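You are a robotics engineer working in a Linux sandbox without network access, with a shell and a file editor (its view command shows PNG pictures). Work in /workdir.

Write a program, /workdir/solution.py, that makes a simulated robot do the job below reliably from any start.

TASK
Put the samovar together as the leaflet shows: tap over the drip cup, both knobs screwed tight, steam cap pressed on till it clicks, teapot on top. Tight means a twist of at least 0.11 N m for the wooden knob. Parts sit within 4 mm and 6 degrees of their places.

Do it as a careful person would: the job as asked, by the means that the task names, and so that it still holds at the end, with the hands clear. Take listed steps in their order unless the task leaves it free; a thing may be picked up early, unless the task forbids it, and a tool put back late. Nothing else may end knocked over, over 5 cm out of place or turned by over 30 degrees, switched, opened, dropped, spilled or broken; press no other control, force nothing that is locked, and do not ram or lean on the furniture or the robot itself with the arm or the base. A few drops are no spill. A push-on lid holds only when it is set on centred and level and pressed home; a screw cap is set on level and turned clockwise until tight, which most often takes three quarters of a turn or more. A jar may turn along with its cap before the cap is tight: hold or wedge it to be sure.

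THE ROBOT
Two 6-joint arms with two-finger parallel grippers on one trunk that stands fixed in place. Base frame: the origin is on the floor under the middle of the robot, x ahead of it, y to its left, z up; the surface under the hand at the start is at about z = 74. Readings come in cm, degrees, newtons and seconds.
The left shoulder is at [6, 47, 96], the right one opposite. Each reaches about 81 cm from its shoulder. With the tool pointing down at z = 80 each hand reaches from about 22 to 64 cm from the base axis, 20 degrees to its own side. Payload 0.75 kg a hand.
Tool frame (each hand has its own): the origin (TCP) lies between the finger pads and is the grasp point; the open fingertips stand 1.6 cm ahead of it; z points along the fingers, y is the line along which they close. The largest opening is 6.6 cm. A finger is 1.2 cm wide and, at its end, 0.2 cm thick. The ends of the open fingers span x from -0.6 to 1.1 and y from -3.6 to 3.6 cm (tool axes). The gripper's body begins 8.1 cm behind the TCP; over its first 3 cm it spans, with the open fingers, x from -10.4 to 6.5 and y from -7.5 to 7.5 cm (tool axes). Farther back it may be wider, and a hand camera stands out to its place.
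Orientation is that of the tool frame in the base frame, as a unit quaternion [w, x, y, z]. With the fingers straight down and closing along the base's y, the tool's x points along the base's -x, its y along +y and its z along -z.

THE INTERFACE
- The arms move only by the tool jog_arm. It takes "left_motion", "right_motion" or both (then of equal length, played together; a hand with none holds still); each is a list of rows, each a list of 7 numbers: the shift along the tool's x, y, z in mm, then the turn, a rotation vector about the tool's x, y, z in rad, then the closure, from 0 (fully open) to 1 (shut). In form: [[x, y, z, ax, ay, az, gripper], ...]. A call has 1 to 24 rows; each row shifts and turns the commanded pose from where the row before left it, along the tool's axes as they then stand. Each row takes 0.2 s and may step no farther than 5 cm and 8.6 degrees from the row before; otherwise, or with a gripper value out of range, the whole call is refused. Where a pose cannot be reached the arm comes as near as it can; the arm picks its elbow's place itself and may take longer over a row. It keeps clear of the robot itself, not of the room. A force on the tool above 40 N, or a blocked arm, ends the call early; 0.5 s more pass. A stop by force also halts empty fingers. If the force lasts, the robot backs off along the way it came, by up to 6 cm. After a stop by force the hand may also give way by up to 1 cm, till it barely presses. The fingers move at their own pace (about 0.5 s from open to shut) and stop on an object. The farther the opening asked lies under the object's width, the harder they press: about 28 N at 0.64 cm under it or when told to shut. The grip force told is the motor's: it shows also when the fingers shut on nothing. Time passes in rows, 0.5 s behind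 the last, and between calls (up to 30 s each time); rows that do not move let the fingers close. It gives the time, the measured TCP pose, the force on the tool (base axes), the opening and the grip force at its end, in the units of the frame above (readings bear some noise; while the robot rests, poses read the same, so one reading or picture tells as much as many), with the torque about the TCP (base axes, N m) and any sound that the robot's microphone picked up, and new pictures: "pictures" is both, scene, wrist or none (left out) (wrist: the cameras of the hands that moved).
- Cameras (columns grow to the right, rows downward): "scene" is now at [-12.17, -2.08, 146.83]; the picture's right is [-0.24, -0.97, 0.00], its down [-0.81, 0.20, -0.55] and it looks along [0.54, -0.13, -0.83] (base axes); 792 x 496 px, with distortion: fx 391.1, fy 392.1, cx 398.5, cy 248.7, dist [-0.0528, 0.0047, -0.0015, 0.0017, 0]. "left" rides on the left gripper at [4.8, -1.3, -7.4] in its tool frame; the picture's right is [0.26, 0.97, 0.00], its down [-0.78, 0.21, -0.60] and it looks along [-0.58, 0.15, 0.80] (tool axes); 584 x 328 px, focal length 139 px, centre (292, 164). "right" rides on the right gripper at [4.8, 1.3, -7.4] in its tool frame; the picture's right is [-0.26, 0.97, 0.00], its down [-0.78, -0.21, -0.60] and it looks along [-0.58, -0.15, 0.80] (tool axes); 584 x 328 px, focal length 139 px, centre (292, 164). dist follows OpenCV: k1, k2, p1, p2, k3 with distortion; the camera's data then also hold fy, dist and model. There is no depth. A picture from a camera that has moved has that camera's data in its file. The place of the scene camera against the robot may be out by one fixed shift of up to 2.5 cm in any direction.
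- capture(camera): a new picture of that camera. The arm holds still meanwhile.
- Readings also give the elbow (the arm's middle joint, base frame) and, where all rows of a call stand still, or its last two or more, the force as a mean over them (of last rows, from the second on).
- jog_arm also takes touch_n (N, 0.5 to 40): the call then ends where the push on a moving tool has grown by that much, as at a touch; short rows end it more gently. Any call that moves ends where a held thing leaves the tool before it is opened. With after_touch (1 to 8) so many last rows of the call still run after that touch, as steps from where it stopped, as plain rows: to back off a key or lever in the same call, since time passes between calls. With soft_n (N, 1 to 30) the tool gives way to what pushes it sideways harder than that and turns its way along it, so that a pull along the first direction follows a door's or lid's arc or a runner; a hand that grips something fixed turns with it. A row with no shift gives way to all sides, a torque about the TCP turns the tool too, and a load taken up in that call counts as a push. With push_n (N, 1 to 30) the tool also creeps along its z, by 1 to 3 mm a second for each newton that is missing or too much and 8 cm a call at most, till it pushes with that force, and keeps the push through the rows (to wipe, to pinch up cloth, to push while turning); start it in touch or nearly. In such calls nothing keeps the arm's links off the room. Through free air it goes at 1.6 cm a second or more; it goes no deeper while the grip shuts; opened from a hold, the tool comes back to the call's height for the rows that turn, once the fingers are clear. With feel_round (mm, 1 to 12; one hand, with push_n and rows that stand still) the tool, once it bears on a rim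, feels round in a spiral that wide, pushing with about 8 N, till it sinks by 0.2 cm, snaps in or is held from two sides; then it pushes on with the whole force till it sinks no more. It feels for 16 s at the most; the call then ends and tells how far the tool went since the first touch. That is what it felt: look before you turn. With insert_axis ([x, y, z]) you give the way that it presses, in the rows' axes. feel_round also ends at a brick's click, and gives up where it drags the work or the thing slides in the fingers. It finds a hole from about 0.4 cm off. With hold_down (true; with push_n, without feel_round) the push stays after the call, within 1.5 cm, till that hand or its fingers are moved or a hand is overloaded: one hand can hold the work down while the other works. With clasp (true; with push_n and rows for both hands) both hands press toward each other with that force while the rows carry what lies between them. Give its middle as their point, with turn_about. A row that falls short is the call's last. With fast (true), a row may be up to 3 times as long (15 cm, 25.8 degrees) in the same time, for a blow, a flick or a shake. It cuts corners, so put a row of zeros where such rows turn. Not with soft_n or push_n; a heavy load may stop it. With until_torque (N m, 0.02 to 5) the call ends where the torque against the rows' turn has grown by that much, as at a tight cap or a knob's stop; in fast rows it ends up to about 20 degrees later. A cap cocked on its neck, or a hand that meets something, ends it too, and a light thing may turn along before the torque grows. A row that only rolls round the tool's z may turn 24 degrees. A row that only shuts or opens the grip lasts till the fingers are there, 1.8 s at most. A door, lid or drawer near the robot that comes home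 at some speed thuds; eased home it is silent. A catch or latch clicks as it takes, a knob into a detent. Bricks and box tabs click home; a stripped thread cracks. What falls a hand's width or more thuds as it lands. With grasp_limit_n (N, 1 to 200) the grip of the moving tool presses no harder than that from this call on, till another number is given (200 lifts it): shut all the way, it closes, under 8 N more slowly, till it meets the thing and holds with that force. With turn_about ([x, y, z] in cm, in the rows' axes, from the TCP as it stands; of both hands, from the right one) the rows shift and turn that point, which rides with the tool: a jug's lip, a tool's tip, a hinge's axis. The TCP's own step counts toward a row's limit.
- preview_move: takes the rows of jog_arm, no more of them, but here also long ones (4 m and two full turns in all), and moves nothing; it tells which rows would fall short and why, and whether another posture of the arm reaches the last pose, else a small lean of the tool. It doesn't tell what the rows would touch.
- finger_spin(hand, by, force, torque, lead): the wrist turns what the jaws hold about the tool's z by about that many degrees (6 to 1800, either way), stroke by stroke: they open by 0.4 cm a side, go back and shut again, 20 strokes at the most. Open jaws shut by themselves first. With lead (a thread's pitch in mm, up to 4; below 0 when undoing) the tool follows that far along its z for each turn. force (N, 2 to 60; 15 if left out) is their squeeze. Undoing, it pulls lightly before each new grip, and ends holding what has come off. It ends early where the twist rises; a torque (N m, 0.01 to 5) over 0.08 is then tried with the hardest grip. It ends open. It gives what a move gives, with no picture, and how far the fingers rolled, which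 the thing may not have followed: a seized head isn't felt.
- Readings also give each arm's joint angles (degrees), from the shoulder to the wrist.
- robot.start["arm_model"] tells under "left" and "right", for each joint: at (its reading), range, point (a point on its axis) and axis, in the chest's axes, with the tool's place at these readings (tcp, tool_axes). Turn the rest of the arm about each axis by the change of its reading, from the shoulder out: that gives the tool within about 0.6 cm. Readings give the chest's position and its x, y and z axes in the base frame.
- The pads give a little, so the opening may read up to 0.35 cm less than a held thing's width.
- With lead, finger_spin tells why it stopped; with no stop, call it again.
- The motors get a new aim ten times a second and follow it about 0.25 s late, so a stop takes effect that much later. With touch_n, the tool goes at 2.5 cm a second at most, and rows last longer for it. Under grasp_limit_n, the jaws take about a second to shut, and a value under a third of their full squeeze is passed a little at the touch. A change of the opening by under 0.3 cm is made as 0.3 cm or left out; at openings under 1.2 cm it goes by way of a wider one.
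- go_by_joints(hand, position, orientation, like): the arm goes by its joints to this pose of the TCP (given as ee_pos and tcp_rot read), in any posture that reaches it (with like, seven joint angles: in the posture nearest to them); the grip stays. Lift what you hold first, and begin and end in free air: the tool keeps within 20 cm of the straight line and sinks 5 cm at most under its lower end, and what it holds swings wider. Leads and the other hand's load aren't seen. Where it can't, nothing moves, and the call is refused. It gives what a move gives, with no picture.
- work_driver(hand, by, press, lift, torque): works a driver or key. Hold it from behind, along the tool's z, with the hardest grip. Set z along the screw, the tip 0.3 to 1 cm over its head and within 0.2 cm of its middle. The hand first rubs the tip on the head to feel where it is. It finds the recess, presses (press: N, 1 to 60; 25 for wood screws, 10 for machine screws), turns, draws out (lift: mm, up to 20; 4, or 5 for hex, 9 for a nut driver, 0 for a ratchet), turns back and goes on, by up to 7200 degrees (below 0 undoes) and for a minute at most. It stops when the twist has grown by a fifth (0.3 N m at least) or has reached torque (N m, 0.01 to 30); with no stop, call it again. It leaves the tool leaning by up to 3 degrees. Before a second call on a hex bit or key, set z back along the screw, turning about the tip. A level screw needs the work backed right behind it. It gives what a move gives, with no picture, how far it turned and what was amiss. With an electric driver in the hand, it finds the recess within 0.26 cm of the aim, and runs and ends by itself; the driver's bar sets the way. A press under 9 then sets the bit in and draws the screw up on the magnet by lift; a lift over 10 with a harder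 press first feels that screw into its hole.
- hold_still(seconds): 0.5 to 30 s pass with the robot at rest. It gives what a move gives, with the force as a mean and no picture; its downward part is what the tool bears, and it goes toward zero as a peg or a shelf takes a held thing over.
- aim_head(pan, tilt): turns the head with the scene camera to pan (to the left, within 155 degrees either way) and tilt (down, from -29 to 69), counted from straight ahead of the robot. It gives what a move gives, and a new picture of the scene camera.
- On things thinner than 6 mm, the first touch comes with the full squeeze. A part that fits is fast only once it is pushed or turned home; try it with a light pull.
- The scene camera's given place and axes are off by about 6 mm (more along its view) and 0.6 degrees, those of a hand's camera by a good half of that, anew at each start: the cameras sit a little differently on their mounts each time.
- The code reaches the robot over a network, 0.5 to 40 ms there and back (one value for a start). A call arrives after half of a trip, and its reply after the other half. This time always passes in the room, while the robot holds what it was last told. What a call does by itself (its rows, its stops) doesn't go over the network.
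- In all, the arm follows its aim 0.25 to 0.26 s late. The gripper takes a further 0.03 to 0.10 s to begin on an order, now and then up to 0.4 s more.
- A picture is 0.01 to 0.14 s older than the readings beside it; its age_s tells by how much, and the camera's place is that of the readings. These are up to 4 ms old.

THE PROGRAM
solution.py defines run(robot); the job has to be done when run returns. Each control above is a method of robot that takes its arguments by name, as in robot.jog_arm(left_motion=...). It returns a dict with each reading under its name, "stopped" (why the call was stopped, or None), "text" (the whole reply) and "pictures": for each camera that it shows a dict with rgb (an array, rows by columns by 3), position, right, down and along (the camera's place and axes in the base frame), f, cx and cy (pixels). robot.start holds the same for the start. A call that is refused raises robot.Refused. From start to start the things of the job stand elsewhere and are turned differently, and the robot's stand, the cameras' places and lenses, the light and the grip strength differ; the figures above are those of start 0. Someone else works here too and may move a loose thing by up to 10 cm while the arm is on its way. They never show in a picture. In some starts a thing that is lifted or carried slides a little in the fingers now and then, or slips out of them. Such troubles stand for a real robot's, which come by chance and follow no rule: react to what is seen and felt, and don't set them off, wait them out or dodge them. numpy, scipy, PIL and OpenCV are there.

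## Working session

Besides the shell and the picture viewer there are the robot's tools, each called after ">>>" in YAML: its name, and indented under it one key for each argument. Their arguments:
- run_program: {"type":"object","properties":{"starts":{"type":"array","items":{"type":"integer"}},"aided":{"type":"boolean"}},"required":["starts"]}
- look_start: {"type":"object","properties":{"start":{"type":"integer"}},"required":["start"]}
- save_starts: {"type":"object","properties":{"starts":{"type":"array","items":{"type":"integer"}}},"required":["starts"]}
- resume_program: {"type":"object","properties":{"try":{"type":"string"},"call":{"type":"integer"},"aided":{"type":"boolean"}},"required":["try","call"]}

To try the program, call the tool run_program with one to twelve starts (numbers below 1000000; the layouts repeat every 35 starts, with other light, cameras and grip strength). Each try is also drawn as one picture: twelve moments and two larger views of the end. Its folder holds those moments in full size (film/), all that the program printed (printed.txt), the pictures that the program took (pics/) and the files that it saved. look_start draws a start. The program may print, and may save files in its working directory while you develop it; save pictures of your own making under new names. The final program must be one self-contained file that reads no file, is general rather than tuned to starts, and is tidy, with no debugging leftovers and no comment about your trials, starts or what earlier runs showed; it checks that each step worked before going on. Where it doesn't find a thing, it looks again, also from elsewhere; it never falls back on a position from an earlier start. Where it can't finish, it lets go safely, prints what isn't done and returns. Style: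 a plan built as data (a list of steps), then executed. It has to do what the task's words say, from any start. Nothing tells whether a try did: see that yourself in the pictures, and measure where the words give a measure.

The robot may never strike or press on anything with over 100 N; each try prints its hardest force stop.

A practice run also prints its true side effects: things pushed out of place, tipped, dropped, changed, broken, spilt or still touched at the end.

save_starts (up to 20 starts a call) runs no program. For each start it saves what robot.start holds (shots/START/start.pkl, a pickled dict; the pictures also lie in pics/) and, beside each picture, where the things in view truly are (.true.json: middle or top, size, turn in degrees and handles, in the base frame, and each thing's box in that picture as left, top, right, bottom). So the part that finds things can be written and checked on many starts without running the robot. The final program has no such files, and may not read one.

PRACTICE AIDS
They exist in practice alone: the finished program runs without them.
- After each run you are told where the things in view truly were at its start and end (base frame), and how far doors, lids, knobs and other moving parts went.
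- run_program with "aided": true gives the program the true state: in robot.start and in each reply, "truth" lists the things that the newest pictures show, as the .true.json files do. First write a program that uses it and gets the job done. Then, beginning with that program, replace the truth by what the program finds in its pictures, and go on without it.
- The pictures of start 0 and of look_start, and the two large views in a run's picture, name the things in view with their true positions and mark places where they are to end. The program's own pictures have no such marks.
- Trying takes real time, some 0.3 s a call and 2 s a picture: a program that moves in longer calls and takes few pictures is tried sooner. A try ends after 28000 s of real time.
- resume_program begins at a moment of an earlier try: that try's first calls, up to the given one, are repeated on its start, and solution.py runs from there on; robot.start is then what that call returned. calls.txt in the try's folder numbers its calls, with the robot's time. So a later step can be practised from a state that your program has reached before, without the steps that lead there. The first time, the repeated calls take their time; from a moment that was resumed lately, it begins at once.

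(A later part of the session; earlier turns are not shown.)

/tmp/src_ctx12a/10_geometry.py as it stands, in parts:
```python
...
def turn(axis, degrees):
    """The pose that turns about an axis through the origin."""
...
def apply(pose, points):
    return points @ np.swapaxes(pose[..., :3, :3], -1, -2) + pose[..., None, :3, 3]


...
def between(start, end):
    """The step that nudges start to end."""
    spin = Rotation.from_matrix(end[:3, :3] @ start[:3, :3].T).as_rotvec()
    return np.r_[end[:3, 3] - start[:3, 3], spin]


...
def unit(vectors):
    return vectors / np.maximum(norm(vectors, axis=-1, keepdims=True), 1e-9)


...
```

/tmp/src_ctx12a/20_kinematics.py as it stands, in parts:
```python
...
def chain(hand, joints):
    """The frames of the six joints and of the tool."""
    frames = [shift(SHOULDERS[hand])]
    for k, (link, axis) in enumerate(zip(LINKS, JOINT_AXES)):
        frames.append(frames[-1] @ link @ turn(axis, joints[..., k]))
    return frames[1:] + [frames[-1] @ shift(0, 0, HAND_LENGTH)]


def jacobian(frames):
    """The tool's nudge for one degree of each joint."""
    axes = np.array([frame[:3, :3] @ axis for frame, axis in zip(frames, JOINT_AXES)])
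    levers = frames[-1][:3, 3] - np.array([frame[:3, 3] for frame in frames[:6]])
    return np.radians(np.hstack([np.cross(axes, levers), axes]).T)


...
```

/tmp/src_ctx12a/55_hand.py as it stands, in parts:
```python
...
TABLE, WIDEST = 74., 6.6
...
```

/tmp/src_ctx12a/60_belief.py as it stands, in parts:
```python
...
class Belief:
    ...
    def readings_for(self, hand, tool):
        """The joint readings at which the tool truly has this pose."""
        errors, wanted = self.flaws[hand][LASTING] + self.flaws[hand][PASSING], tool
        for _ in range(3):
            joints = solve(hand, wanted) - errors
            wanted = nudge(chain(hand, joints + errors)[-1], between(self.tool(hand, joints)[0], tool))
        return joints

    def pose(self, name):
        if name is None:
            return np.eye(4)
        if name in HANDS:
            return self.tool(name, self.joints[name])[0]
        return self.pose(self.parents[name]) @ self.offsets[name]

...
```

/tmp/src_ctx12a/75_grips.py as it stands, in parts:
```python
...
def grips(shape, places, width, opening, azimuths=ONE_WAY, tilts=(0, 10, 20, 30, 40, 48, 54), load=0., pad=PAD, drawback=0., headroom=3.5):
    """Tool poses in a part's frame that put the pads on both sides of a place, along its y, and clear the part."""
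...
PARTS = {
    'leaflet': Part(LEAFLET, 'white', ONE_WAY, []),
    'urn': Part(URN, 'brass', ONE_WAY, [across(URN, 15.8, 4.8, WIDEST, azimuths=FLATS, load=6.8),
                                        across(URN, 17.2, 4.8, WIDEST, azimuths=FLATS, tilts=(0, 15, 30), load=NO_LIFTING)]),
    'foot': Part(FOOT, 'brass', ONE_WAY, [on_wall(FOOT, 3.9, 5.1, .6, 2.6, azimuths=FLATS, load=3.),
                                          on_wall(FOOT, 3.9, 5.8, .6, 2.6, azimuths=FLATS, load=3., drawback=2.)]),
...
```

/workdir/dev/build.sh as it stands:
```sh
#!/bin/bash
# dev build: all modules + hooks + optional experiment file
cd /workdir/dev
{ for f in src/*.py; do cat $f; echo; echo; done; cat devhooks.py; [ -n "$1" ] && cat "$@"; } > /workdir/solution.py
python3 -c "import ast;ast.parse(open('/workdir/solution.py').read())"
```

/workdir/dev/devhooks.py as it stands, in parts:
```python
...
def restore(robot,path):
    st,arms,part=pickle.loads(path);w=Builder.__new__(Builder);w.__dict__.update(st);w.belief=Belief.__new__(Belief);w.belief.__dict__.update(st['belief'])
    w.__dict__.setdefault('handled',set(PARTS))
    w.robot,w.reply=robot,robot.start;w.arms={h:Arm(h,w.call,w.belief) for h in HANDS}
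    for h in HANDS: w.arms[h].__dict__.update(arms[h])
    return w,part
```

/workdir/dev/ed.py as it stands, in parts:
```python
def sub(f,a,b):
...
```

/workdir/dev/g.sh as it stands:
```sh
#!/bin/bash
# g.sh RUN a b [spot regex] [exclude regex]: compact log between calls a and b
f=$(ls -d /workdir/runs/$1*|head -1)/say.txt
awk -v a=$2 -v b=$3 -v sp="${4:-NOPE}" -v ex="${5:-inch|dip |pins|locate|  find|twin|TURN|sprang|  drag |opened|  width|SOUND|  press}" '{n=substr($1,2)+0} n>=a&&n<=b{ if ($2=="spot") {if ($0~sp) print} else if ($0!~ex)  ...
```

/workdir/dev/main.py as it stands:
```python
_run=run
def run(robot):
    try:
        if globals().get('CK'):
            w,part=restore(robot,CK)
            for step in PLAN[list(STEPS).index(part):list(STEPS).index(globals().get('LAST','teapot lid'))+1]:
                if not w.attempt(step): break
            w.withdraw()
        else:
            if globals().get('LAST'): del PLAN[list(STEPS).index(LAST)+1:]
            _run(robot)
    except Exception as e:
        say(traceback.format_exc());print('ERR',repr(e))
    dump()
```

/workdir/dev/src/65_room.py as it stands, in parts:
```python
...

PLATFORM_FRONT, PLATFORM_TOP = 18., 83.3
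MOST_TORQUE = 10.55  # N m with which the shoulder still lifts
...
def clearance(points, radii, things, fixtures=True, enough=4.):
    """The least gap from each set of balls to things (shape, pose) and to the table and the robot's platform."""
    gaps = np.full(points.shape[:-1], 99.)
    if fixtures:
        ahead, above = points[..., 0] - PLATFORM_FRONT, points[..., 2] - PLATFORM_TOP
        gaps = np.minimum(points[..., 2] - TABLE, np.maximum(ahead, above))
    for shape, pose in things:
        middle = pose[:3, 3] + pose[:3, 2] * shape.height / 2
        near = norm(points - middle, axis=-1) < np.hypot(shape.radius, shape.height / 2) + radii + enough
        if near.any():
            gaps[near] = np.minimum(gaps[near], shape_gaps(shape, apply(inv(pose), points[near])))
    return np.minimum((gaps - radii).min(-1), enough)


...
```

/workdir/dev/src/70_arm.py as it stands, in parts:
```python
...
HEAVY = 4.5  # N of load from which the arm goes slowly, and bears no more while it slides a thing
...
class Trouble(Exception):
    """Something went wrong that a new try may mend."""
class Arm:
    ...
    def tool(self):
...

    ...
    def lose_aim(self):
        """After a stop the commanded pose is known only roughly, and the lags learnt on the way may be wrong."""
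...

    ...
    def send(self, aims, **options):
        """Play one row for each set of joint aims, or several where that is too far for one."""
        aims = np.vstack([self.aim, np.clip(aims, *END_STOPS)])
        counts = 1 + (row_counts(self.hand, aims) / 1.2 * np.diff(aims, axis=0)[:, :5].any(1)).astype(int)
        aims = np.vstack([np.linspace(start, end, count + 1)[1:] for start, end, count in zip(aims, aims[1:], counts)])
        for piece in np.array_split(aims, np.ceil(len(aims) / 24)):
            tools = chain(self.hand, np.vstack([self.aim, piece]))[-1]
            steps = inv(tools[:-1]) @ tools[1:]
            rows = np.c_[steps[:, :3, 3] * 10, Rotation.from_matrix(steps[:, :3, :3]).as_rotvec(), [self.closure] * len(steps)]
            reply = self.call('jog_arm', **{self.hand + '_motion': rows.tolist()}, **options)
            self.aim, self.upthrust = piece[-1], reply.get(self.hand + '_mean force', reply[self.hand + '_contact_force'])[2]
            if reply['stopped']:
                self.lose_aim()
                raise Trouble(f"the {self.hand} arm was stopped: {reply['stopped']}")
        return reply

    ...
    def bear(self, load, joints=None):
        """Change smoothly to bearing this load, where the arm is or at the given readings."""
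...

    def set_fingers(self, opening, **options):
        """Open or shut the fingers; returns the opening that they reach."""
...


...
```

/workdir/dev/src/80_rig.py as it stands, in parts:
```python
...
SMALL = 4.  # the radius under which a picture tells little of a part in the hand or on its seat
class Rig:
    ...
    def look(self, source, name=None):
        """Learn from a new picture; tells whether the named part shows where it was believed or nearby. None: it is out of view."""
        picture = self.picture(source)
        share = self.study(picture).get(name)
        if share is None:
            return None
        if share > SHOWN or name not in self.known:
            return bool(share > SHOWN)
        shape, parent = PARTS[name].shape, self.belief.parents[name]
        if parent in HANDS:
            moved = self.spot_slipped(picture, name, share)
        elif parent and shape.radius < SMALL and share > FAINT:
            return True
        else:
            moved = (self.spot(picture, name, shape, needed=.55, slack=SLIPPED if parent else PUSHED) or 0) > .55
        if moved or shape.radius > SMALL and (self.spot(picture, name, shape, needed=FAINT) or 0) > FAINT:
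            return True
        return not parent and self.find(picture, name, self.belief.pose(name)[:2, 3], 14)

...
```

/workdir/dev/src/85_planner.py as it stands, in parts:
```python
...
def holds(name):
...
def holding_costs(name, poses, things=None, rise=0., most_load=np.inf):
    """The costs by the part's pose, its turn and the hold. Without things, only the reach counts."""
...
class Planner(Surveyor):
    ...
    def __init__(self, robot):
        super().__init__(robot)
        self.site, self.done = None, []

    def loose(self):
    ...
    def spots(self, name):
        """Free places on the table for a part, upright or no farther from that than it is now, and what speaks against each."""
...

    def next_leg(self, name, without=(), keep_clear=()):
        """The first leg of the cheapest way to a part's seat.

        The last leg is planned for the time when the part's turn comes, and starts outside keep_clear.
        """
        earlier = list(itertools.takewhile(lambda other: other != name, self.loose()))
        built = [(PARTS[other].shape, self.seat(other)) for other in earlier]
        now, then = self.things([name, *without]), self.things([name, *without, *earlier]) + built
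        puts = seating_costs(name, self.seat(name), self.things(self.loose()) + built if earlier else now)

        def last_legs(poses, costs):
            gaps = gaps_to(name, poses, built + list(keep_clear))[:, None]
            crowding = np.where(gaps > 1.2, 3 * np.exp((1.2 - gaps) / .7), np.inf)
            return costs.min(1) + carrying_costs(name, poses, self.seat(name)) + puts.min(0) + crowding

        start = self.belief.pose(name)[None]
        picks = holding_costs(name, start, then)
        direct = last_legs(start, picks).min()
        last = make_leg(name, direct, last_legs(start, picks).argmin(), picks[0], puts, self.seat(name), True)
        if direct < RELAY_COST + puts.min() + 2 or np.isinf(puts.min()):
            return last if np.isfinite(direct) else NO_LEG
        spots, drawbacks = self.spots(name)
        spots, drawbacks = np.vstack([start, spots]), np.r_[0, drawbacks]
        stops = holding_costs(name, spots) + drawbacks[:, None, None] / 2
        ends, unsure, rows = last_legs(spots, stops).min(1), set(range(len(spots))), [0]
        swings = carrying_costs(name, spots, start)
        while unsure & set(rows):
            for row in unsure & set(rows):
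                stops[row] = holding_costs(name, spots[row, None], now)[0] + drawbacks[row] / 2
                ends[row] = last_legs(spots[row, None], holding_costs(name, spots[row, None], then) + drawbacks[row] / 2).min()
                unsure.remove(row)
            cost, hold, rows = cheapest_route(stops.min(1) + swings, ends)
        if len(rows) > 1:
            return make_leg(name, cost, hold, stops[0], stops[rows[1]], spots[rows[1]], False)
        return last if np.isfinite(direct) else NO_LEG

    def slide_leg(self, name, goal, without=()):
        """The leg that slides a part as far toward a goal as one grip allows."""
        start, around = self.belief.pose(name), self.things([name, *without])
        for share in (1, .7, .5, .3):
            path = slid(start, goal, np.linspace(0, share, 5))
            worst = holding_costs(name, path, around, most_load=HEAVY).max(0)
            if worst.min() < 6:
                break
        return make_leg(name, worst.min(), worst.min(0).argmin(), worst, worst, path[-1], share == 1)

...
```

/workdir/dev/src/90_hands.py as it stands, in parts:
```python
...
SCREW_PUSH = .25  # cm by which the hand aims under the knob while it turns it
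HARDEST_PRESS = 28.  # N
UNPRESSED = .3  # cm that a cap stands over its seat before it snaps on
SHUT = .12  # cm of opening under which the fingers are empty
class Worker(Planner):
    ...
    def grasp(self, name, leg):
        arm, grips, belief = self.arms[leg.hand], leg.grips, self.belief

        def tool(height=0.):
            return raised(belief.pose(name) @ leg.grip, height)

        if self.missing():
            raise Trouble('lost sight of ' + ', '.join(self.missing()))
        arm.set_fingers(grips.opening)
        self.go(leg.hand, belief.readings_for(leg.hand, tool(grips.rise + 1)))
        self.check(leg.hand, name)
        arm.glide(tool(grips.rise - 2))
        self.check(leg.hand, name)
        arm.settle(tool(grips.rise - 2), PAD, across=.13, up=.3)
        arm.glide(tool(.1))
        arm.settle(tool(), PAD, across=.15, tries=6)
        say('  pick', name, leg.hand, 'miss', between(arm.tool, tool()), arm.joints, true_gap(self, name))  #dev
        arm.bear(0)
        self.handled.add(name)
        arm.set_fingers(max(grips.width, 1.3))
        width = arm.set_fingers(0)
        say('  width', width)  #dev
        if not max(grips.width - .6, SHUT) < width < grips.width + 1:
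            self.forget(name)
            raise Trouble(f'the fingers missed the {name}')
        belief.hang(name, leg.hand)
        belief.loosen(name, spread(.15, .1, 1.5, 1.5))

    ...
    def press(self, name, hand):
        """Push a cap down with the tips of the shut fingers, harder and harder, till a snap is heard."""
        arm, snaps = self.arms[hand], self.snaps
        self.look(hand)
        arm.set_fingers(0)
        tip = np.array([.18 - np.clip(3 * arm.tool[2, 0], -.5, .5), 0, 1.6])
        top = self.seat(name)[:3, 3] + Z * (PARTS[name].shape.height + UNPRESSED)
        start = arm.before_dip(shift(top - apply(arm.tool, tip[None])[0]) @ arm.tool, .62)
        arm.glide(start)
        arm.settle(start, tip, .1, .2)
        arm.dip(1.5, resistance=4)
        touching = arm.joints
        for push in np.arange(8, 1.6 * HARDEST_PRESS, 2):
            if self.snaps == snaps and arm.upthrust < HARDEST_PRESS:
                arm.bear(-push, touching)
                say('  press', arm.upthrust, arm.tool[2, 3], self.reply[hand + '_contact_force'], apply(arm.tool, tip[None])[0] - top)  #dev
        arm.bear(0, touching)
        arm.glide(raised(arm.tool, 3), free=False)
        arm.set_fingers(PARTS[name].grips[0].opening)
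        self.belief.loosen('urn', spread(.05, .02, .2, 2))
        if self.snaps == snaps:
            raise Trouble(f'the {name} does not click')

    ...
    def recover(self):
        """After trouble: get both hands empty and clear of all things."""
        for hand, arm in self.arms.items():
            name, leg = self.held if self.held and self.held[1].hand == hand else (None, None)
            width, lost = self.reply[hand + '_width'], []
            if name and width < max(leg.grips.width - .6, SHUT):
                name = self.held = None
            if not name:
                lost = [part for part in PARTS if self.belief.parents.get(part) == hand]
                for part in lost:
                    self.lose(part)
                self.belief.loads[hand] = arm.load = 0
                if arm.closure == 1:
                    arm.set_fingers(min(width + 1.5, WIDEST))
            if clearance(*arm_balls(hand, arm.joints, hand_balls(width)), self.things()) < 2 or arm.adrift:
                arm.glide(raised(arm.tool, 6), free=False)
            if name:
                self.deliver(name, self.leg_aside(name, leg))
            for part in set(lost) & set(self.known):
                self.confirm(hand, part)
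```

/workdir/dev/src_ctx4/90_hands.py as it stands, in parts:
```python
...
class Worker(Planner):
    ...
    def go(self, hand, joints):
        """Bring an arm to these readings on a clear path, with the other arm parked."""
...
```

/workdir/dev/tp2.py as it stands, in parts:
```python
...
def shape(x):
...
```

```bash
cd /workdir/dev; cp -r src src_ctx13a; cat > e_.py <<'E'
from ed import sub
sub('90_hands.py',"""        arm.set_fingers(max(grips.width, 1.3))
""","")
sub('90_hands.py',"""                if arm.closure == 1:
                    arm.set_fingers(min(width + 1.5, WIDEST))
""","""                if width < WIDEST - .3:
                    arm.set_fingers(min(width + 1.5, WIDEST))
""")
sub('70_arm.py',"""            if reply['stopped']:
                self.lose_aim()
                raise Trouble(f"the {self.hand} arm was stopped: {reply['stopped']}")
""","""            if reply['stopped'] or 'out of reach' in reply['text']:
                self.lose_aim()
                raise Trouble(f"the {self.hand} arm was stopped: {reply['stopped'] or 'out of reach'}")
""")
sub('65_room.py',"""        gaps = np.minimum(points[..., 2] - TABLE, np.maximum(ahead, above))
""","""        gaps = np.minimum(points[..., 2] - TABLE, np.maximum(ahead, above) - PLATFORM_MARGIN)
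""")
sub('65_room.py',"PLATFORM_FRONT, PLATFORM_TOP = 18., 83.3","PLATFORM_FRONT, PLATFORM_TOP, PLATFORM_MARGIN = 18., 83.3, 1.")
sub('90_hands.py','''        """Push a cap down with the tips of the shut fingers, harder and harder, till a snap is heard."""
''','''        """Push a cap down with the tips of the shut fingers, harder and harder, till a snap is heard.

        The push would tip the urn, so the hand leans toward its middle as the push grows.
        """
''')
sub('90_hands.py',"""        touching = arm.joints
        for push in np.arange(8, 1.6 * HARDEST_PRESS, 2):
            if self.snaps == snaps and arm.upthrust < HARDEST_PRESS:
                arm.bear(-push, touching)
""","""        touching, place, leaning = arm.joints, arm.tool[:3, 3], 0
        inward = unit((self.belief.pose('urn')[:3, 3] - top) * [1, 1, 0])
        toward = inv(jacobian(chain(hand, touching)))[:, :3] @ inward
        for push in np.arange(8, 1.6 * HARDEST_PRESS, 2):
            if self.snaps == snaps and arm.upthrust < HARDEST_PRESS and apply(arm.tool, tip[None])[0, 2] > top[2] - .8:
                leaning += .5 * (place - arm.tool[:3, 3]) @ inward
                arm.bear(-push, touching + toward * (leaning + LEAN_PER_PUSH * (push - 8)))
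""")
sub('90_hands.py',"""HARDEST_PRESS = 28.  # N
""","""HARDEST_PRESS = 32.  # N
LEAN_PER_PUSH = .025  # cm for a N
""")
sub('90_hands.py',"""        arm.set_fingers(grips.opening)
        self.go(leg.hand, belief.readings_for(leg.hand, tool(grips.rise + 1)))
""","""        self.failed.append(tool())
        arm.set_fingers(grips.opening)
        self.go(leg.hand, belief.readings_for(leg.hand, tool(grips.rise + 1)))
""")
sub('90_hands.py',"""        arm.bear(0)
        self.handled.add(name)
""","""        self.handled.add(name)
        if norm(between(arm.tool, tool())[:3]) > .8:
            raise Trouble(f'the hand does not get at the {name}')
        arm.bear(0)
""")
sub('90_hands.py',"""            raise Trouble(f'the fingers missed the {name}')
""","""            raise Trouble(f'the fingers missed the {name}')
        self.failed.pop()
""")
sub('85_planner.py',"""        self.site, self.done = None, []
""","""        self.site, self.done, self.failed = None, [], []
""")
sub('85_planner.py','''    def next_leg(self, name, without=(), keep_clear=()):
''','''    def retry_costs(self, name):
        """By a part's turn and the hold: what speaks against taking it from about a tool pose that has failed before."""
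        tools = self.belief.pose(name) @ turn(Z, PARTS[name].turns)[:, None] @ np.array([tool for _, _, tool in holds(name)])
        return sum(2 * np.exp(-norm((tools - tool) * [1, 1, 1, .3], axis=(-1, -2)) ** 2) for tool in self.failed)

    def next_leg(self, name, without=(), keep_clear=()):
''')
sub('85_planner.py',"""        picks = holding_costs(name, start, then)
""","""        picks = holding_costs(name, start, then) + self.retry_costs(name)
""")
sub('85_planner.py',"""            for row in unsure & set(rows):
                stops[row] = holding_costs(name, spots[row, None], now)[0] + drawbacks[row] / 2
                ends[row] = last_legs(spots[row, None], holding_costs(name, spots[row, None], then) + drawbacks[row] / 2).min()
""","""            for row in unsure & set(rows):
                extra = drawbacks[row] / 2 if row else self.retry_costs(name)
                stops[row] = holding_costs(name, spots[row, None], now)[0] + extra
                ends[row] = last_legs(spots[row, None], holding_costs(name, spots[row, None], then) + extra).min()
""")
sub('85_planner.py',"""            worst = holding_costs(name, path, around, most_load=HEAVY).max(0)
""","""            worst = holding_costs(name, path, around, most_load=HEAVY).max(0) + self.retry_costs(name)
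""")
sub('80_rig.py',"""        if moved or shape.radius > SMALL and (self.spot""","""        if moved or (shape.radius > SMALL or not parent) and (self.spot""")
E
python3 e_.py; cat ck2.sh; ./ck2.sh "$(basename ../runs/036_start192*):600:steam cap" "$(basename ../runs/036_start193*):1046:steam cap"; ./build.sh main.py last.py; ls -d ../runs/036_start19*; grep -c . ../runs/036_start192/calls.txt; grep -h "  pick " ../runs/03[456]*/say.txt | sed 's/.*miss \[//; s/\].*//' | awk '{d=sqrt($1*$1+$2*$2+$3*$3); if (d>.35) print d}' | sort -n | tr '\n' ' '
```

```text
#!/bin/bash
# ck2.sh RUNDIR:N:LAST ...: last.py with several checkpoints, chosen by the joint readings at the resumed start
python3 - "$@" <<'P'
import sys,base64,zlib
out="import base64,zlib\nCKS=[\n"
for a in sys.argv[1:]:
    r,n,l=a.split(':')
    out+=f"({n},{l!r},'{base64.b64encode(zlib.compress(open(f'/workdir/runs/{r}/ck{n}.pkl','rb').read())).decode()}'),\n"
out+='''])
_run3=run
def run(robot):
    global CK,LAST
    c=[(sum(abs(pickle.loads(b)[0]['belief']['joints'][h]-read_joints(robot.start,h)).sum() for h in HANDS),n,l,b) for n,l,s in CKS for b in [zlib.decompress(base64.b64decode(s))]]
    d,n,LAST,CK=min(c);LOG.extend([None]*n);say('resumed',n,LAST,d);_run3(robot)
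'''
open('/workdir/dev/last.py','w').write(out.replace('])\n_run3',']\n_run3'))
P
../runs/036_start192
../runs/036_start193
../runs/036_start194
963
2.09139 4.6925 
```

```bash
cd /workdir/dev; sed -i "s/    w.__dict__.setdefault('handled',set(PARTS))/    w.__dict__.setdefault('handled',set(PARTS));w.__dict__.setdefault('failed',[])/" devhooks.py; ./build.sh main.py last.py
```

```text
(no output)
```

>>> resume_program:
  try: "036_start192"
  call: 600
  aided: true

```text
start 192: the program ran to its end; ended at 1031 s after 61 calls; force stops 0; side effects: none; picture: runs/037_start192/film.png
truly, at the start (base frame, cm): samovar foot middle [48.9, 4.4, 77.1], turned -82.0 degrees; ash pan middle [40.9, -8.9, 75.0], turned -88.0 degrees; iron grate middle [32.6, -17.2, 75.4], turned 85.0 degrees; samovar urn middle [55.2, 35.1, 82.9], turned 87.0 degrees; ring lid middle [56.2, -17.5, 75.7], turned 118.0 degrees; samovar crown middle [53.5, -43.1, 76.2], turned -68.0 degrees; small teapot middle [37.5, -47.6, 77.9], turned -104.0 degrees; small teapot lid middle [36.8, -27.7, 75.6], turned 87.0 degrees; tap key middle [39.7, 33.3, 77.1], turned 73.0 degrees; wooden knob middle [31.7, 8.7, 75.2], turned -126.0 degrees; wooden knob middle [29.2, -9.4, 75.2], turned -120.0 degrees; steam cap middle [51.0, -32.5, 75.0], turned 111.0 degrees; key block middle [35.0, 36.0, 75.1], turned -90.0 degrees
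truly, at the end (base frame, cm): samovar foot middle [30.0, 0.2, 77.1], turned -82.0 degrees; ash pan middle [35.9, 1.2, 77.2], turned -95.0 degrees; iron grate middle [35.9, 1.0, 79.8], turned -26.0 degrees; samovar urn middle [32.1, 0.6, 88.3], turned -84.0 degrees; ring lid middle [35.9, 1.1, 93.5], turned -84.0 degrees; samovar crown middle [48.2, -50.0, 76.2], turned -68.0 degrees; small teapot middle [37.5, -47.6, 77.9], turned -104.0 degrees; small teapot lid middle [36.8, -27.7, 75.6], turned 87.0 degrees; tap key middle [23.7, -0.2, 86.7], turned 97.0 degrees; wooden knob middle [35.2, 7.3, 94.6], turned -111.0 degrees; wooden knob middle [36.6, -5.0, 94.6], turned 95.0 degrees; steam cap middle [30.1, 0.5, 93.9], turned 161.0 degrees; key block middle [35.0, 36.0, 75.1], turned -90.0 degrees
```

```bash
cd /workdir/dev; ./g.sh 037_start192 600 1181 NOPE "inch|dip |pins|locate|  find|twin|TURN|sprang|  drag |opened|  width|turn |safe way|settled|yaw doubt" | cut -c1-130 | sed 's/\([0-9]\.[0-9][0-9]\)[0-9]*/\1/g' | tail -n +6
```

```text
[631] poke [0. 0.] [0.03 0.05 0.19 -0.36 0.28 -0.] T c [30.1, 0.4, 94.0] tilt 1 yaw 163.0 be [0.14 0.2 -0.02]
[631] sunk 0.66
[631] down [0.03 0.05 0.19 -0.36 0.28 -0.]
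[645] press 6.43 96.58 [1.5, 0.6, 6.1] [0.08 0.21 -0.16]
[646] press 11.01 96.57 [-0.3, -1.3, 10.2] [0.09 0.24 -0.17]
[647] press 13.3 96.57 [1.3, 2.7, 13.8] [0.1 0.24 -0.17]
[648] press 12.62 96.57 [-0.8, -1.5, 13.1] [0.1 0.24 -0.17]
[649] press 13.7 96.57 [-0.4, -0.4, 13.4] [0.11 0.23 -0.17]
[650] press 15.19 96.56 [-1.4, -3.0, 14.7] [0.12 0.23 -0.18]
[651] press 16.64 96.51 [-0.7, 1.1, 17.1] [0.08 0.28 -0.23]
[652] press 17.84 96.48 [-2.3, -1.9, 18.6] [0.03 0.31 -0.26]
[653] SOUND heard: snap
[653] press 24.31 96.47 [-1.9, -0.9, 25.2] [0.11 0.24 -0.27]
[657] placed steam cap [-0. 0. 0. 0.21 -0.32 -134.3] T c [30.1, 0.5, 93.9] tilt 0 yaw 161.0 be [0.13 0.14 -0.1]
[657] misfit urn [0.02 -0. 0.01 0.22 -0.34 -1.32] T c [32.1, 0.6, 88.3] tilt 0 yaw -84.0 be [0.09 0.33 -0.04]
[657] misfit tap key [-0.04 -0.01 0.01 0.38 -0.09 -178.31] T c [23.7, -0.2, 86.7] tilt 0 yaw 97.0 be [0.08 0.08 -0.09]
[657] misfit ring lid [0.01 0.08 -0. -0.2 0.11 0.24] T c [35.9, 1.1, 93.5] tilt 0 yaw -84.0 be [0.09 0.27 -0.04]
```

```bash
cd /workdir/dev; echo > last.py; ./build.sh main.py last.py
```

```text
(no output)
```

>>> run_program:
  starts: [171,176,182,183,184,185,186,194,195,196,197,198]
  aided: true

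```text
start 171: the program ran to its end; ended at 1539 s after 993 calls; force stops 0; side effects: none; picture: runs/038_start171/film.png
truly, at the start (base frame, cm): samovar foot middle [71.2, 16.1, 77.1], turned 85.0 degrees; ash pan middle [50.0, 13.5, 75.0], turned 149.0 degrees; iron grate middle [32.2, -5.9, 75.4], turned 81.0 degrees; samovar urn middle [49.9, 41.6, 82.9], turned -176.0 degrees; ring lid middle [51.0, -4.7, 75.7], turned -90.0 degrees; samovar crown middle [55.9, -20.9, 76.2], turned -71.0 degrees; small teapot middle [31.8, -17.2, 77.9], turned -172.0 degrees; small teapot lid middle [31.6, 2.8, 75.6], turned 82.0 degrees; tap key middle [43.5, 57.9, 77.1], turned 8.0 degrees; wooden knob middle [25.8, 22.4, 75.2], turned -176.0 degrees; wooden knob middle [31.3, 12.8, 75.2], turned 161.0 degrees; steam cap middle [45.1, 22.9, 75.0], turned 94.0 degrees; key block middle [30.0, 51.0, 75.1], turned -90.0 degrees; leaflet middle [74.8, -15.0, 87.3], turned -90.0 degrees
truly, at the end (base frame, cm): samovar foot middle [35.0, 8.2, 77.1], turned 85.0 degrees; samovar urn middle [32.9, 8.5, 88.3], turned 85.0 degrees; ring lid middle [29.2, 8.9, 93.5], turned 84.0 degrees; samovar crown middle [29.2, 8.8, 97.4], turned -32.0 degrees; small teapot middle [29.2, 8.7, 102.3], turned 85.0 degrees; small teapot lid middle [29.2, 8.6, 107.2], turned -59.0 degrees; tap key middle [41.3, 7.8, 86.7], turned 85.0 degrees; wooden knob middle [28.6, 2.7, 94.6], turned -151.0 degrees; wooden knob middle [29.9, 15.0, 94.6], turned 109.0 degrees; key block middle [30.0, 51.0, 75.1], turned -90.0 degrees
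second knob: the second knob does not show where it was
The samovar is put together.

start 176: the program ran to its end; ended at 1283 s after 850 calls; force stops 0; side effects: none; picture: runs/038_start176/film.png
truly, at the start (base frame, cm): samovar foot middle [56.6, 9.0, 77.1], turned -105.0 degrees; ash pan middle [46.3, -10.1, 75.0], turned -101.0 degrees; iron grate middle [37.5, -10.1, 75.4], turned 163.0 degrees; samovar urn middle [55.9, 36.1, 82.9], turned 89.0 degrees; ring lid middle [60.8, -11.8, 75.7], turned -173.0 degrees; samovar crown middle [65.1, -36.5, 76.2], turned -162.0 degrees; small teapot middle [43.6, -43.7, 77.9], turned -88.0 degrees; small teapot lid middle [46.1, -27.1, 75.6], turned -70.0 degrees; tap key middle [39.6, 45.5, 77.1], turned -66.0 degrees; wooden knob middle [35.0, 14.5, 75.2], turned -108.0 degrees; wooden knob middle [35.7, 51.8, 75.2], turned -8.0 degrees; steam cap middle [56.1, -23.7, 75.0], turned -2.0 degrees; key block middle [40.0, 41.0, 75.1], turned -90.0 degrees
truly, at the end (base frame, cm): samovar foot middle [32.9, 2.0, 77.1], turned -91.0 degrees; samovar urn middle [35.1, 2.1, 88.3], turned -91.0 degrees; ring lid middle [39.0, 2.0, 93.5], turned -91.0 degrees; samovar crown middle [38.9, 2.0, 97.4], turned -126.0 degrees; small teapot middle [39.1, 2.1, 102.3], turned -91.0 degrees; small teapot lid middle [39.2, 2.2, 107.2], turned -146.0 degrees; tap key middle [26.7, 2.3, 86.7], turned 87.0 degrees; wooden knob middle [38.9, -4.2, 94.6], turned 22.0 degrees; wooden knob middle [39.1, 8.2, 94.6], turned -137.0 degrees; steam cap middle [33.2, 2.1, 93.9], turned 12.0 degrees; key block middle [40.0, 41.0, 75.1], turned -90.0 degrees
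tap key: the tap key does not show where it was
The samovar is put together.

start 182: the program ran to its end; ended at 1324 s after 867 calls; force stops 0; side effects: none; picture: runs/038_start182/film.png
truly, at the start (base frame, cm): samovar foot middle [41.2, 2.4, 77.1], turned -82.0 degrees; ash pan middle [62.0, 2.9, 75.0], turned 79.0 degrees; iron grate middle [36.2, -19.1, 75.4], turned 154.0 degrees; samovar urn middle [50.9, 27.4, 82.9], turned -176.0 degrees; ring lid middle [52.4, -17.2, 75.7], turned -104.0 degrees; samovar crown middle [51.2, -36.5, 76.2], turned -123.0 degrees; small teapot middle [36.3, -41.7, 77.9], turned 112.0 degrees; small teapot lid middle [30.5, -28.4, 75.6], turned 5.0 degrees; tap key middle [42.5, 46.3, 77.1], turned -52.0 degrees; wooden knob middle [28.2, 26.7, 75.2], turned 52.0 degrees; wooden knob middle [33.8, -10.9, 75.2], turned 12.0 degrees; steam cap middle [29.9, 21.0, 75.0], turned 130.0 degrees; key block middle [30.0, 36.0, 75.1], turned -90.0 degrees
truly, at the end (base frame, cm): samovar foot middle [31.1, 1.1, 77.1], turned -81.0 degrees; samovar urn middle [33.2, 1.5, 88.3], turned -83.0 degrees; ring lid middle [36.7, 2.0, 93.5], turned -83.0 degrees; samovar crown middle [36.8, 2.0, 97.4], turned -160.0 degrees; small teapot middle [36.8, 2.0, 102.3], turned -82.0 degrees; small teapot lid middle [36.8, 1.9, 107.2], turned -77.0 degrees; tap key middle [24.8, 0.5, 86.7], turned -82.0 degrees; wooden knob middle [36.0, 8.2, 94.6], turned -107.0 degrees; wooden knob middle [37.5, -4.1, 94.6], turned -122.0 degrees; steam cap middle [31.0, 1.3, 93.9], turned -147.0 degrees; key block middle [30.0, 36.0, 75.1], turned -90.0 degrees
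The samovar is put together.

start 183: the program ran to its end; ended at 1600 s after 1029 calls; force stops 0; side effects: none; picture: runs/038_start183/film.png
truly, at the start (base frame, cm): samovar foot middle [64.0, 14.4, 77.1], turned 123.0 degrees; ash pan middle [38.7, -34.0, 75.0], turned 58.0 degrees; iron grate middle [43.0, 3.8, 75.4], turned 151.0 degrees; samovar urn middle [69.0, 45.3, 82.9], turned -163.0 degrees; ring lid middle [67.5, -12.2, 75.7], turned 94.0 degrees; samovar crown middle [61.7, -38.5, 76.2], turned 4.0 degrees; small teapot middle [48.7, -38.9, 77.9], turned -90.0 degrees; small teapot lid middle [43.9, -11.9, 75.6], turned 16.0 degrees; tap key middle [49.6, 50.0, 77.1], turned -4.0 degrees; wooden knob middle [32.9, -12.7, 75.2], turned -60.0 degrees; wooden knob middle [42.4, 28.3, 75.2], turned 92.0 degrees; steam cap middle [40.2, -4.5, 75.0], turned 54.0 degrees; key block middle [40.0, 41.0, 75.1], turned -90.0 degrees
truly, at the end (base frame, cm): samovar foot middle [45.4, 9.7, 77.1], turned 93.0 degrees; ash pan middle [39.4, 9.4, 77.2], turned -119.0 degrees; iron grate middle [39.3, 9.6, 79.8], turned -176.0 degrees; samovar urn middle [43.2, 9.6, 88.3], turned 92.0 degrees; ring lid middle [39.3, 9.5, 93.5], turned 92.0 degrees; samovar crown middle [39.5, 9.6, 97.4], turned -6.0 degrees; small teapot middle [39.6, 9.7, 102.3], turned 92.0 degrees; small teapot lid middle [39.6, 9.7, 107.2], turned -41.0 degrees; tap key middle [51.6, 9.9, 86.7], turned 94.0 degrees; wooden knob middle [39.5, 3.3, 94.6], turned 50.0 degrees; wooden knob middle [39.0, 15.7, 94.6], turned -146.0 degrees; steam cap middle [45.1, 9.7, 93.9], turned 101.0 degrees; key block middle [40.0, 41.0, 75.1], turned -90.0 degrees
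The samovar is put together.

start 184: the program ran to its end; ended at 1410 s after 882 calls; force stops 0; side effects: none; picture: runs/038_start184/film.png
truly, at the start (base frame, cm): samovar foot middle [57.5, 12.1, 77.1], turned -89.0 degrees; ash pan middle [40.0, -26.8, 75.0], turned -159.0 degrees; iron grate middle [39.5, -13.5, 75.4], turned -15.0 degrees; samovar urn middle [59.3, 36.2, 82.9], turned 104.0 degrees; ring lid middle [59.9, -11.5, 75.7], turned -167.0 degrees; samovar crown middle [57.3, -29.5, 76.2], turned -125.0 degrees; small teapot middle [37.0, -36.5, 77.9], turned 179.0 degrees; small teapot lid middle [36.6, -3.2, 75.6], turned 154.0 degrees; tap key middle [34.5, 31.7, 77.1], turned -30.0 degrees; wooden knob middle [40.8, 19.5, 75.2], turned 20.0 degrees; wooden knob middle [38.4, 54.3, 75.2], turned 77.0 degrees; steam cap middle [29.5, -9.5, 75.0], turned 27.0 degrees; key block middle [35.0, 41.0, 75.1], turned -90.0 degrees
truly, at the end (base frame, cm): samovar foot middle [31.3, 1.7, 77.1], turned -90.0 degrees; samovar urn middle [33.4, 1.7, 88.3], turned -91.0 degrees; ring lid middle [37.2, 1.7, 93.5], turned -91.0 degrees; samovar crown middle [37.3, 1.7, 97.4], turned -98.0 degrees; small teapot middle [37.3, 1.8, 102.3], turned -91.0 degrees; small teapot lid middle [37.2, 1.9, 107.2], turned -12.0 degrees; tap key middle [25.0, 1.8, 86.7], turned -91.0 degrees; wooden knob middle [37.1, -4.5, 94.6], turned 110.0 degrees; wooden knob middle [37.3, 7.9, 94.6], turned -120.0 degrees; steam cap middle [31.4, 1.8, 93.9], turned -63.0 degrees; key block middle [35.0, 41.0, 75.1], turned -90.0 degrees
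grate: the right arm was stopped: stopped in row 5 (right hand): the held thing left the tool; the commanded pose is now the measured one
The samovar is put together.

start 185: the program ran to its end; ended at 1301 s after 856 calls; force stops 0; side effects: none; picture: runs/038_start185/film.png
truly, at the start (base frame, cm): samovar foot middle [46.8, 6.3, 77.1], turned -96.0 degrees; ash pan middle [26.1, -5.5, 75.0], turned 49.0 degrees; iron grate middle [35.8, -12.2, 75.4], turned 115.0 degrees; samovar urn middle [53.6, 34.0, 82.9], turned -76.0 degrees; ring lid middle [51.6, -13.8, 75.7], turned -91.0 degrees; samovar crown middle [54.7, -31.4, 76.2], turned 55.0 degrees; small teapot middle [32.6, -37.3, 77.9], turned 156.0 degrees; small teapot lid middle [29.7, -21.5, 75.6], turned -82.0 degrees; tap key middle [32.7, 48.9, 77.1], turned -77.0 degrees; wooden knob middle [30.6, 21.9, 75.2], turned -174.0 degrees; wooden knob middle [26.9, 8.8, 75.2], turned -147.0 degrees; steam cap middle [27.4, -13.5, 75.0], turned 129.0 degrees; key block middle [30.0, 41.0, 75.1], turned -90.0 degrees
truly, at the end (base frame, cm): samovar foot middle [30.7, 1.7, 77.1], turned -97.0 degrees; samovar urn middle [32.8, 1.5, 88.3], turned -97.0 degrees; ring lid middle [36.4, 1.0, 93.5], turned -100.0 degrees; samovar crown middle [36.5, 1.0, 97.4], turned 92.0 degrees; small teapot middle [36.6, 1.1, 102.3], turned -95.0 degrees; small teapot lid middle [36.6, 1.1, 107.2], turned -177.0 degrees; tap key middle [24.4, 2.5, 86.7], turned -97.0 degrees; wooden knob middle [37.5, 7.1, 94.6], turned -114.0 degrees; wooden knob middle [35.4, -5.1, 94.6], turned -47.0 degrees; steam cap middle [30.7, 2.0, 93.9], turned 76.0 degrees; key block middle [30.0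, 41.0, 75.1], turned -90.0 degrees
The samovar is put together.

start 186: the program ran to its end; ended at 1423 s after 901 calls; force stops 0; side effects: none; picture: runs/038_start186/film.png
truly, at the start (base frame, cm): samovar foot middle [43.1, -4.0, 77.1], turned -90.0 degrees; ash pan middle [60.7, 1.1, 75.0], turned -16.0 degrees; iron grate middle [36.1, -17.9, 75.4], turned 61.0 degrees; samovar urn middle [54.8, 29.7, 82.9], turned 114.0 degrees; ring lid middle [51.7, -24.7, 75.7], turned 12.0 degrees; samovar crown middle [52.0, -42.2, 76.2], turned -165.0 degrees; small teapot middle [37.5, -52.6, 77.9], turned -65.0 degrees; small teapot lid middle [35.1, -36.6, 75.6], turned -37.0 degrees; tap key middle [30.2, 43.2, 77.1], turned 80.0 degrees; wooden knob middle [30.7, 16.2, 75.2], turned -51.0 degrees; wooden knob middle [25.9, -10.2, 75.2], turned 145.0 degrees; steam cap middle [51.5, 6.6, 75.0], turned 15.0 degrees; key block middle [30.0, 31.0, 75.1], turned -90.0 degrees
truly, at the end (base frame, cm): samovar foot middle [32.0, 0.5, 77.1], turned -89.0 degrees; samovar urn middle [34.0, 0.5, 88.3], turned -89.0 degrees; ring lid middle [37.9, 0.6, 93.5], turned -89.0 degrees; samovar crown middle [37.8, 0.7, 97.4], turned -33.0 degrees; small teapot middle [38.0, 0.7, 102.3], turned -91.0 degrees; small teapot lid middle [38.0, 0.9, 107.2], turned 96.0 degrees; tap key middle [25.6, 0.5, 86.7], turned 91.0 degrees; wooden knob middle [37.8, 6.8, 94.6], turned -111.0 degrees; wooden knob middle [38.0, -5.6, 94.6], turned -73.0 degrees; steam cap middle [32.1, 0.5, 93.9], turned 91.0 degrees; key block middle [30.0, 31.0, 75.1], turned -90.0 degrees
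foot: lost sight of foot
grate: the right arm was stopped: stopped in row 5 (right hand): the held thing left the tool; the commanded pose is now the measured one
The samovar is put together.

start 194: the program ran to its end; ended at 1397 s after 927 calls; force stops 0; side effects: none; picture: runs/038_start194/film.png
truly, at the start (base frame, cm): samovar foot middle [53.3, 12.2, 77.1], turned -85.0 degrees; ash pan middle [35.5, 3.3, 75.0], turned -70.0 degrees; iron grate middle [39.7, -7.3, 75.4], turned -92.0 degrees; samovar urn middle [57.6, 38.2, 82.9], turned 158.0 degrees; ring lid middle [57.5, -9.1, 75.7], turned -180.0 degrees; samovar crown middle [61.5, -27.6, 76.2], turned 67.0 degrees; small teapot middle [44.5, -28.2, 77.9], turned -46.0 degrees; small teapot lid middle [30.3, -26.4, 75.6], turned -104.0 degrees; tap key middle [35.1, 30.1, 77.1], turned 48.0 degrees; wooden knob middle [32.1, -15.4, 75.2], turned 168.0 degrees; wooden knob middle [38.3, 37.3, 75.2], turned -75.0 degrees; steam cap middle [45.2, -15.0, 75.0], turned -37.0 degrees; key block middle [35.0, 46.0, 75.1], turned -90.0 degrees
truly, at the end (base frame, cm): samovar foot middle [31.1, 9.9, 77.1], turned -131.0 degrees; samovar urn middle [32.5, 8.3, 88.3], turned -128.0 degrees; ring lid middle [35.4, 6.0, 93.5], turned -130.0 degrees; samovar crown middle [35.4, 6.1, 97.4], turned 136.0 degrees; small teapot middle [35.4, 5.8, 102.3], turned -129.0 degrees; small teapot lid middle [35.4, 5.8, 107.2], turned 67.0 degrees; tap key middle [25.8, 13.5, 86.7], turned 52.0 degrees; wooden knob middle [31.4, 1.3, 94.6], turned -163.0 degrees; wooden knob middle [39.3, 10.8, 94.6], turned -118.0 degrees; steam cap middle [30.9, 9.8, 93.9], turned 2.0 degrees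; key block middle [35.0, 46.0, 75.1], turned -90.0 degrees
first knob: the first knob has moved
The samovar is put together.

start 195: the program ran to its end; ended at 1916 s after 817 calls; force stops 0; side effects: none; picture: runs/038_start195/film.png
truly, at the start (base frame, cm): samovar foot middle [54.3, -2.2, 77.1], turned -93.0 degrees; ash pan middle [35.9, -23.6, 75.0], turned -116.0 degrees; iron grate middle [45.4, -22.6, 75.4], turned -76.0 degrees; samovar urn middle [65.9, 24.4, 82.9], turned -180.0 degrees; ring lid middle [59.7, -21.7, 75.7], turned -93.0 degrees; samovar crown middle [58.5, -48.7, 76.2], turned 92.0 degrees; small teapot middle [45.8, -42.1, 77.9], turned 105.0 degrees; small teapot lid middle [36.0, -9.0, 75.6], turned -177.0 degrees; tap key middle [54.4, 44.3, 77.1], turned -131.0 degrees; wooden knob middle [41.1, -15.2, 75.2], turned -10.0 degrees; wooden knob middle [35.7, 13.8, 75.2], turned 40.0 degrees; steam cap middle [41.6, 12.5, 75.0], turned -104.0 degrees; key block middle [40.0, 36.0, 75.1], turned -90.0 degrees
truly, at the end (base frame, cm): samovar foot middle [33.3, 4.0, 77.1], turned -107.0 degrees; samovar urn middle [35.4, 3.3, 88.3], turned -106.0 degrees; ring lid middle [59.7, -21.7, 75.7], turned -93.0 degrees; samovar crown middle [58.5, -48.7, 76.2], turned 92.0 degrees; small teapot middle [45.8, -42.1, 77.9], turned 105.0 degrees; small teapot lid middle [55.9, -36.9, 75.6], turned -123.0 degrees; tap key middle [27.2, 5.7, 86.7], turned -106.0 degrees; wooden knob middle [40.6, -52.6, 75.8], turned -79.0 degrees; wooden knob middle [46.2, 46.4, 75.8], turned 128.0 degrees; steam cap middle [54.9, 35.1, 75.0], turned -164.0 degrees; key block middle [40.0, 36.0, 75.1], turned -90.0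 degrees
tap key: the tap key is not where it was left
tap key: the tap key does not show where it was
tap key: not found: tap key
tap key: not found: tap key
tap key: not found: tap key
tap key: not found: tap key
tap key: not found: tap key
tap key: not found: tap key
tap key: not found: tap key
tap key: no way leads the tap key to its seat
Not done: tap key, ring lid, first knob, second knob, steam cap, crown, teapot, teapot lid

start 196: the program ran to its end; ended at 1482 s after 960 calls; force stops 0; side effects: none; picture: runs/038_start196/film.png
truly, at the start (base frame, cm): samovar foot middle [43.0, 12.7, 77.1], turned -98.0 degrees; ash pan middle [63.5, 15.7, 75.0], turned 35.0 degrees; iron grate middle [34.5, -8.6, 75.4], turned 110.0 degrees; samovar urn middle [54.1, 38.2, 82.9], turned 3.0 degrees; ring lid middle [51.6, -7.1, 75.7], turned -95.0 degrees; samovar crown middle [57.4, -33.1, 76.2], turned -118.0 degrees; small teapot middle [38.2, -33.0, 77.9], turned -172.0 degrees; small teapot lid middle [34.5, -22.1, 75.6], turned -91.0 degrees; tap key middle [30.4, 36.4, 77.1], turned 35.0 degrees; wooden knob middle [36.3, 29.6, 75.2], turned -80.0 degrees; wooden knob middle [25.1, 11.3, 75.2], turned -34.0 degrees; steam cap middle [24.6, -12.3, 75.0], turned -161.0 degrees; key block middle [30.0, 46.0, 75.1], turned -90.0 degrees
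truly, at the end (base frame, cm): samovar foot middle [29.9, 9.0, 77.1], turned -129.0 degrees; samovar urn middle [31.5, 7.8, 88.3], turned -131.0 degrees; ring lid middle [34.2, 5.2, 93.5], turned -133.0 degrees; samovar crown middle [34.3, 5.2, 97.4], turned -10.0 degrees; small teapot middle [34.4, 5.2, 102.3], turned -130.0 degrees; small teapot lid middle [34.4, 5.2, 107.2], turned -175.0 degrees; tap key middle [25.2, 13.3, 86.7], turned 49.0 degrees; wooden knob middle [38.4, 9.8, 94.6], turned 63.0 degrees; wooden knob middle [30.0, 0.7, 94.6], turned -171.0 degrees; steam cap middle [29.9, 9.2, 93.9], turned 88.0 degrees; key block middle [30.0, 46.0, 75.1], turned -90.0 degrees
grate: the right arm was stopped: stopped in row 5 (right hand): the held thing left the tool; the commanded pose is now the measured one
first knob: the left arm was stopped: stopped in row 6 (left hand): the held thing left the tool; the commanded pose is now the measured one
first knob: the left arm was stopped: stopped in row 10 (left hand): the held thing left the tool; the commanded pose is now the measured one
first knob: the left arm was stopped: stopped in row 1 (left hand): the held thing left the tool; the commanded pose is now the measured one
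The samovar is put together.

start 197: the program ran to its end; ended at 1222 s after 815 calls; force stops 0; side effects: none; picture: runs/038_start197/film.png
truly, at the start (base frame, cm): samovar foot middle [46.4, 0.0, 77.1], turned -76.0 degrees; ash pan middle [27.7, -7.2, 75.0], turned 31.0 degrees; iron grate middle [24.7, -21.7, 75.4], turned -60.0 degrees; samovar urn middle [59.9, 23.8, 82.9], turned 3.0 degrees; ring lid middle [53.1, -23.0, 75.7], turned -122.0 degrees; samovar crown middle [57.2, -45.4, 76.2], turned -150.0 degrees; small teapot middle [40.6, -44.6, 77.9], turned 78.0 degrees; small teapot lid middle [27.3, -33.1, 75.6], turned -16.0 degrees; tap key middle [31.8, 23.7, 77.1], turned -5.0 degrees; wooden knob middle [36.2, 16.2, 75.2], turned -140.0 degrees; wooden knob middle [29.7, 8.4, 75.2], turned -115.0 degrees; steam cap middle [38.7, -15.3, 75.0], turned 42.0 degrees; key block middle [30.0, 36.0, 75.1], turned -90.0 degrees
truly, at the end (base frame, cm): samovar foot middle [31.1, 1.7, 77.1], turned -91.0 degrees; ash pan middle [36.9, 1.4, 77.2], turned 90.0 degrees; iron grate middle [36.9, 1.5, 79.8], turned -166.0 degrees; samovar urn middle [33.2, 1.7, 88.3], turned -92.0 degrees; ring lid middle [36.8, 1.5, 93.5], turned -94.0 degrees; samovar crown middle [36.9, 1.5, 97.4], turned -36.0 degrees; small teapot middle [37.0, 1.7, 102.3], turned -91.0 degrees; small teapot lid middle [37.1, 1.7, 107.2], turned -136.0 degrees; tap key middle [24.8, 1.9, 86.7], turned 88.0 degrees; wooden knob middle [37.3, 7.7, 94.6], turned -119.0 degrees; wooden knob middle [36.3, -4.6, 94.6], turned 78.0 degrees; steam cap middle [31.0, 2.0, 93.9], turned -51.0 degrees; key block middle [30.0, 36.0, 75.1], turned -90.0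 degrees
teapot lid: the right arm was stopped: stopped in row 5 (right hand): the held thing left the tool; the commanded pose is now the measured one
The samovar is put together.

start 198: the program ran to its end; ended at 1377 s after 874 calls; force stops 0; side effects: none; picture: runs/038_start198/film.png
truly, at the start (base frame, cm): samovar foot middle [48.8, -9.8, 77.1], turned -91.0 degrees; ash pan middle [29.9, -33.5, 75.0], turned -94.0 degrees; iron grate middle [39.0, -25.9, 75.4], turned 151.0 degrees; samovar urn middle [58.8, 21.0, 82.9], turned 110.0 degrees; ring lid middle [56.3, -33.7, 75.7], turned -95.0 degrees; samovar crown middle [62.3, -50.7, 76.2], turned -50.0 degrees; small teapot middle [37.0, -49.5, 77.9], turned -179.0 degrees; small teapot lid middle [39.7, -36.0, 75.6], turned -12.0 degrees; tap key middle [37.4, 38.6, 77.1], turned 146.0 degrees; wooden knob middle [33.7, 18.4, 75.2], turned 160.0 degrees; wooden knob middle [39.3, 11.0, 75.2], turned 5.0 degrees; steam cap middle [34.5, 3.7, 75.0], turned -47.0 degrees; key block middle [35.0, 26.0, 75.1], turned -90.0 degrees
truly, at the end (base frame, cm): samovar foot middle [31.3, 1.0, 77.1], turned -91.0 degrees; samovar urn middle [33.4, 1.0, 88.3], turned -92.0 degrees; ring lid middle [37.3, 0.8, 93.5], turned -91.0 degrees; samovar crown middle [37.1, 0.8, 97.4], turned 11.0 degrees; small teapot middle [37.1, 1.0, 102.3], turned -92.0 degrees; small teapot lid middle [37.2, 1.0, 107.2], turned -75.0 degrees; tap key middle [25.0, 1.2, 86.7], turned 89.0 degrees; wooden knob middle [37.4, 7.0, 94.6], turned 63.0 degrees; wooden knob middle [37.2, -5.4, 94.6], turned -110.0 degrees; steam cap middle [31.5, 0.8, 93.9], turned 118.0 degrees; key block middle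 [35.0, 26.0, 75.1], turned -90.0 degrees
The samovar is put together.
```

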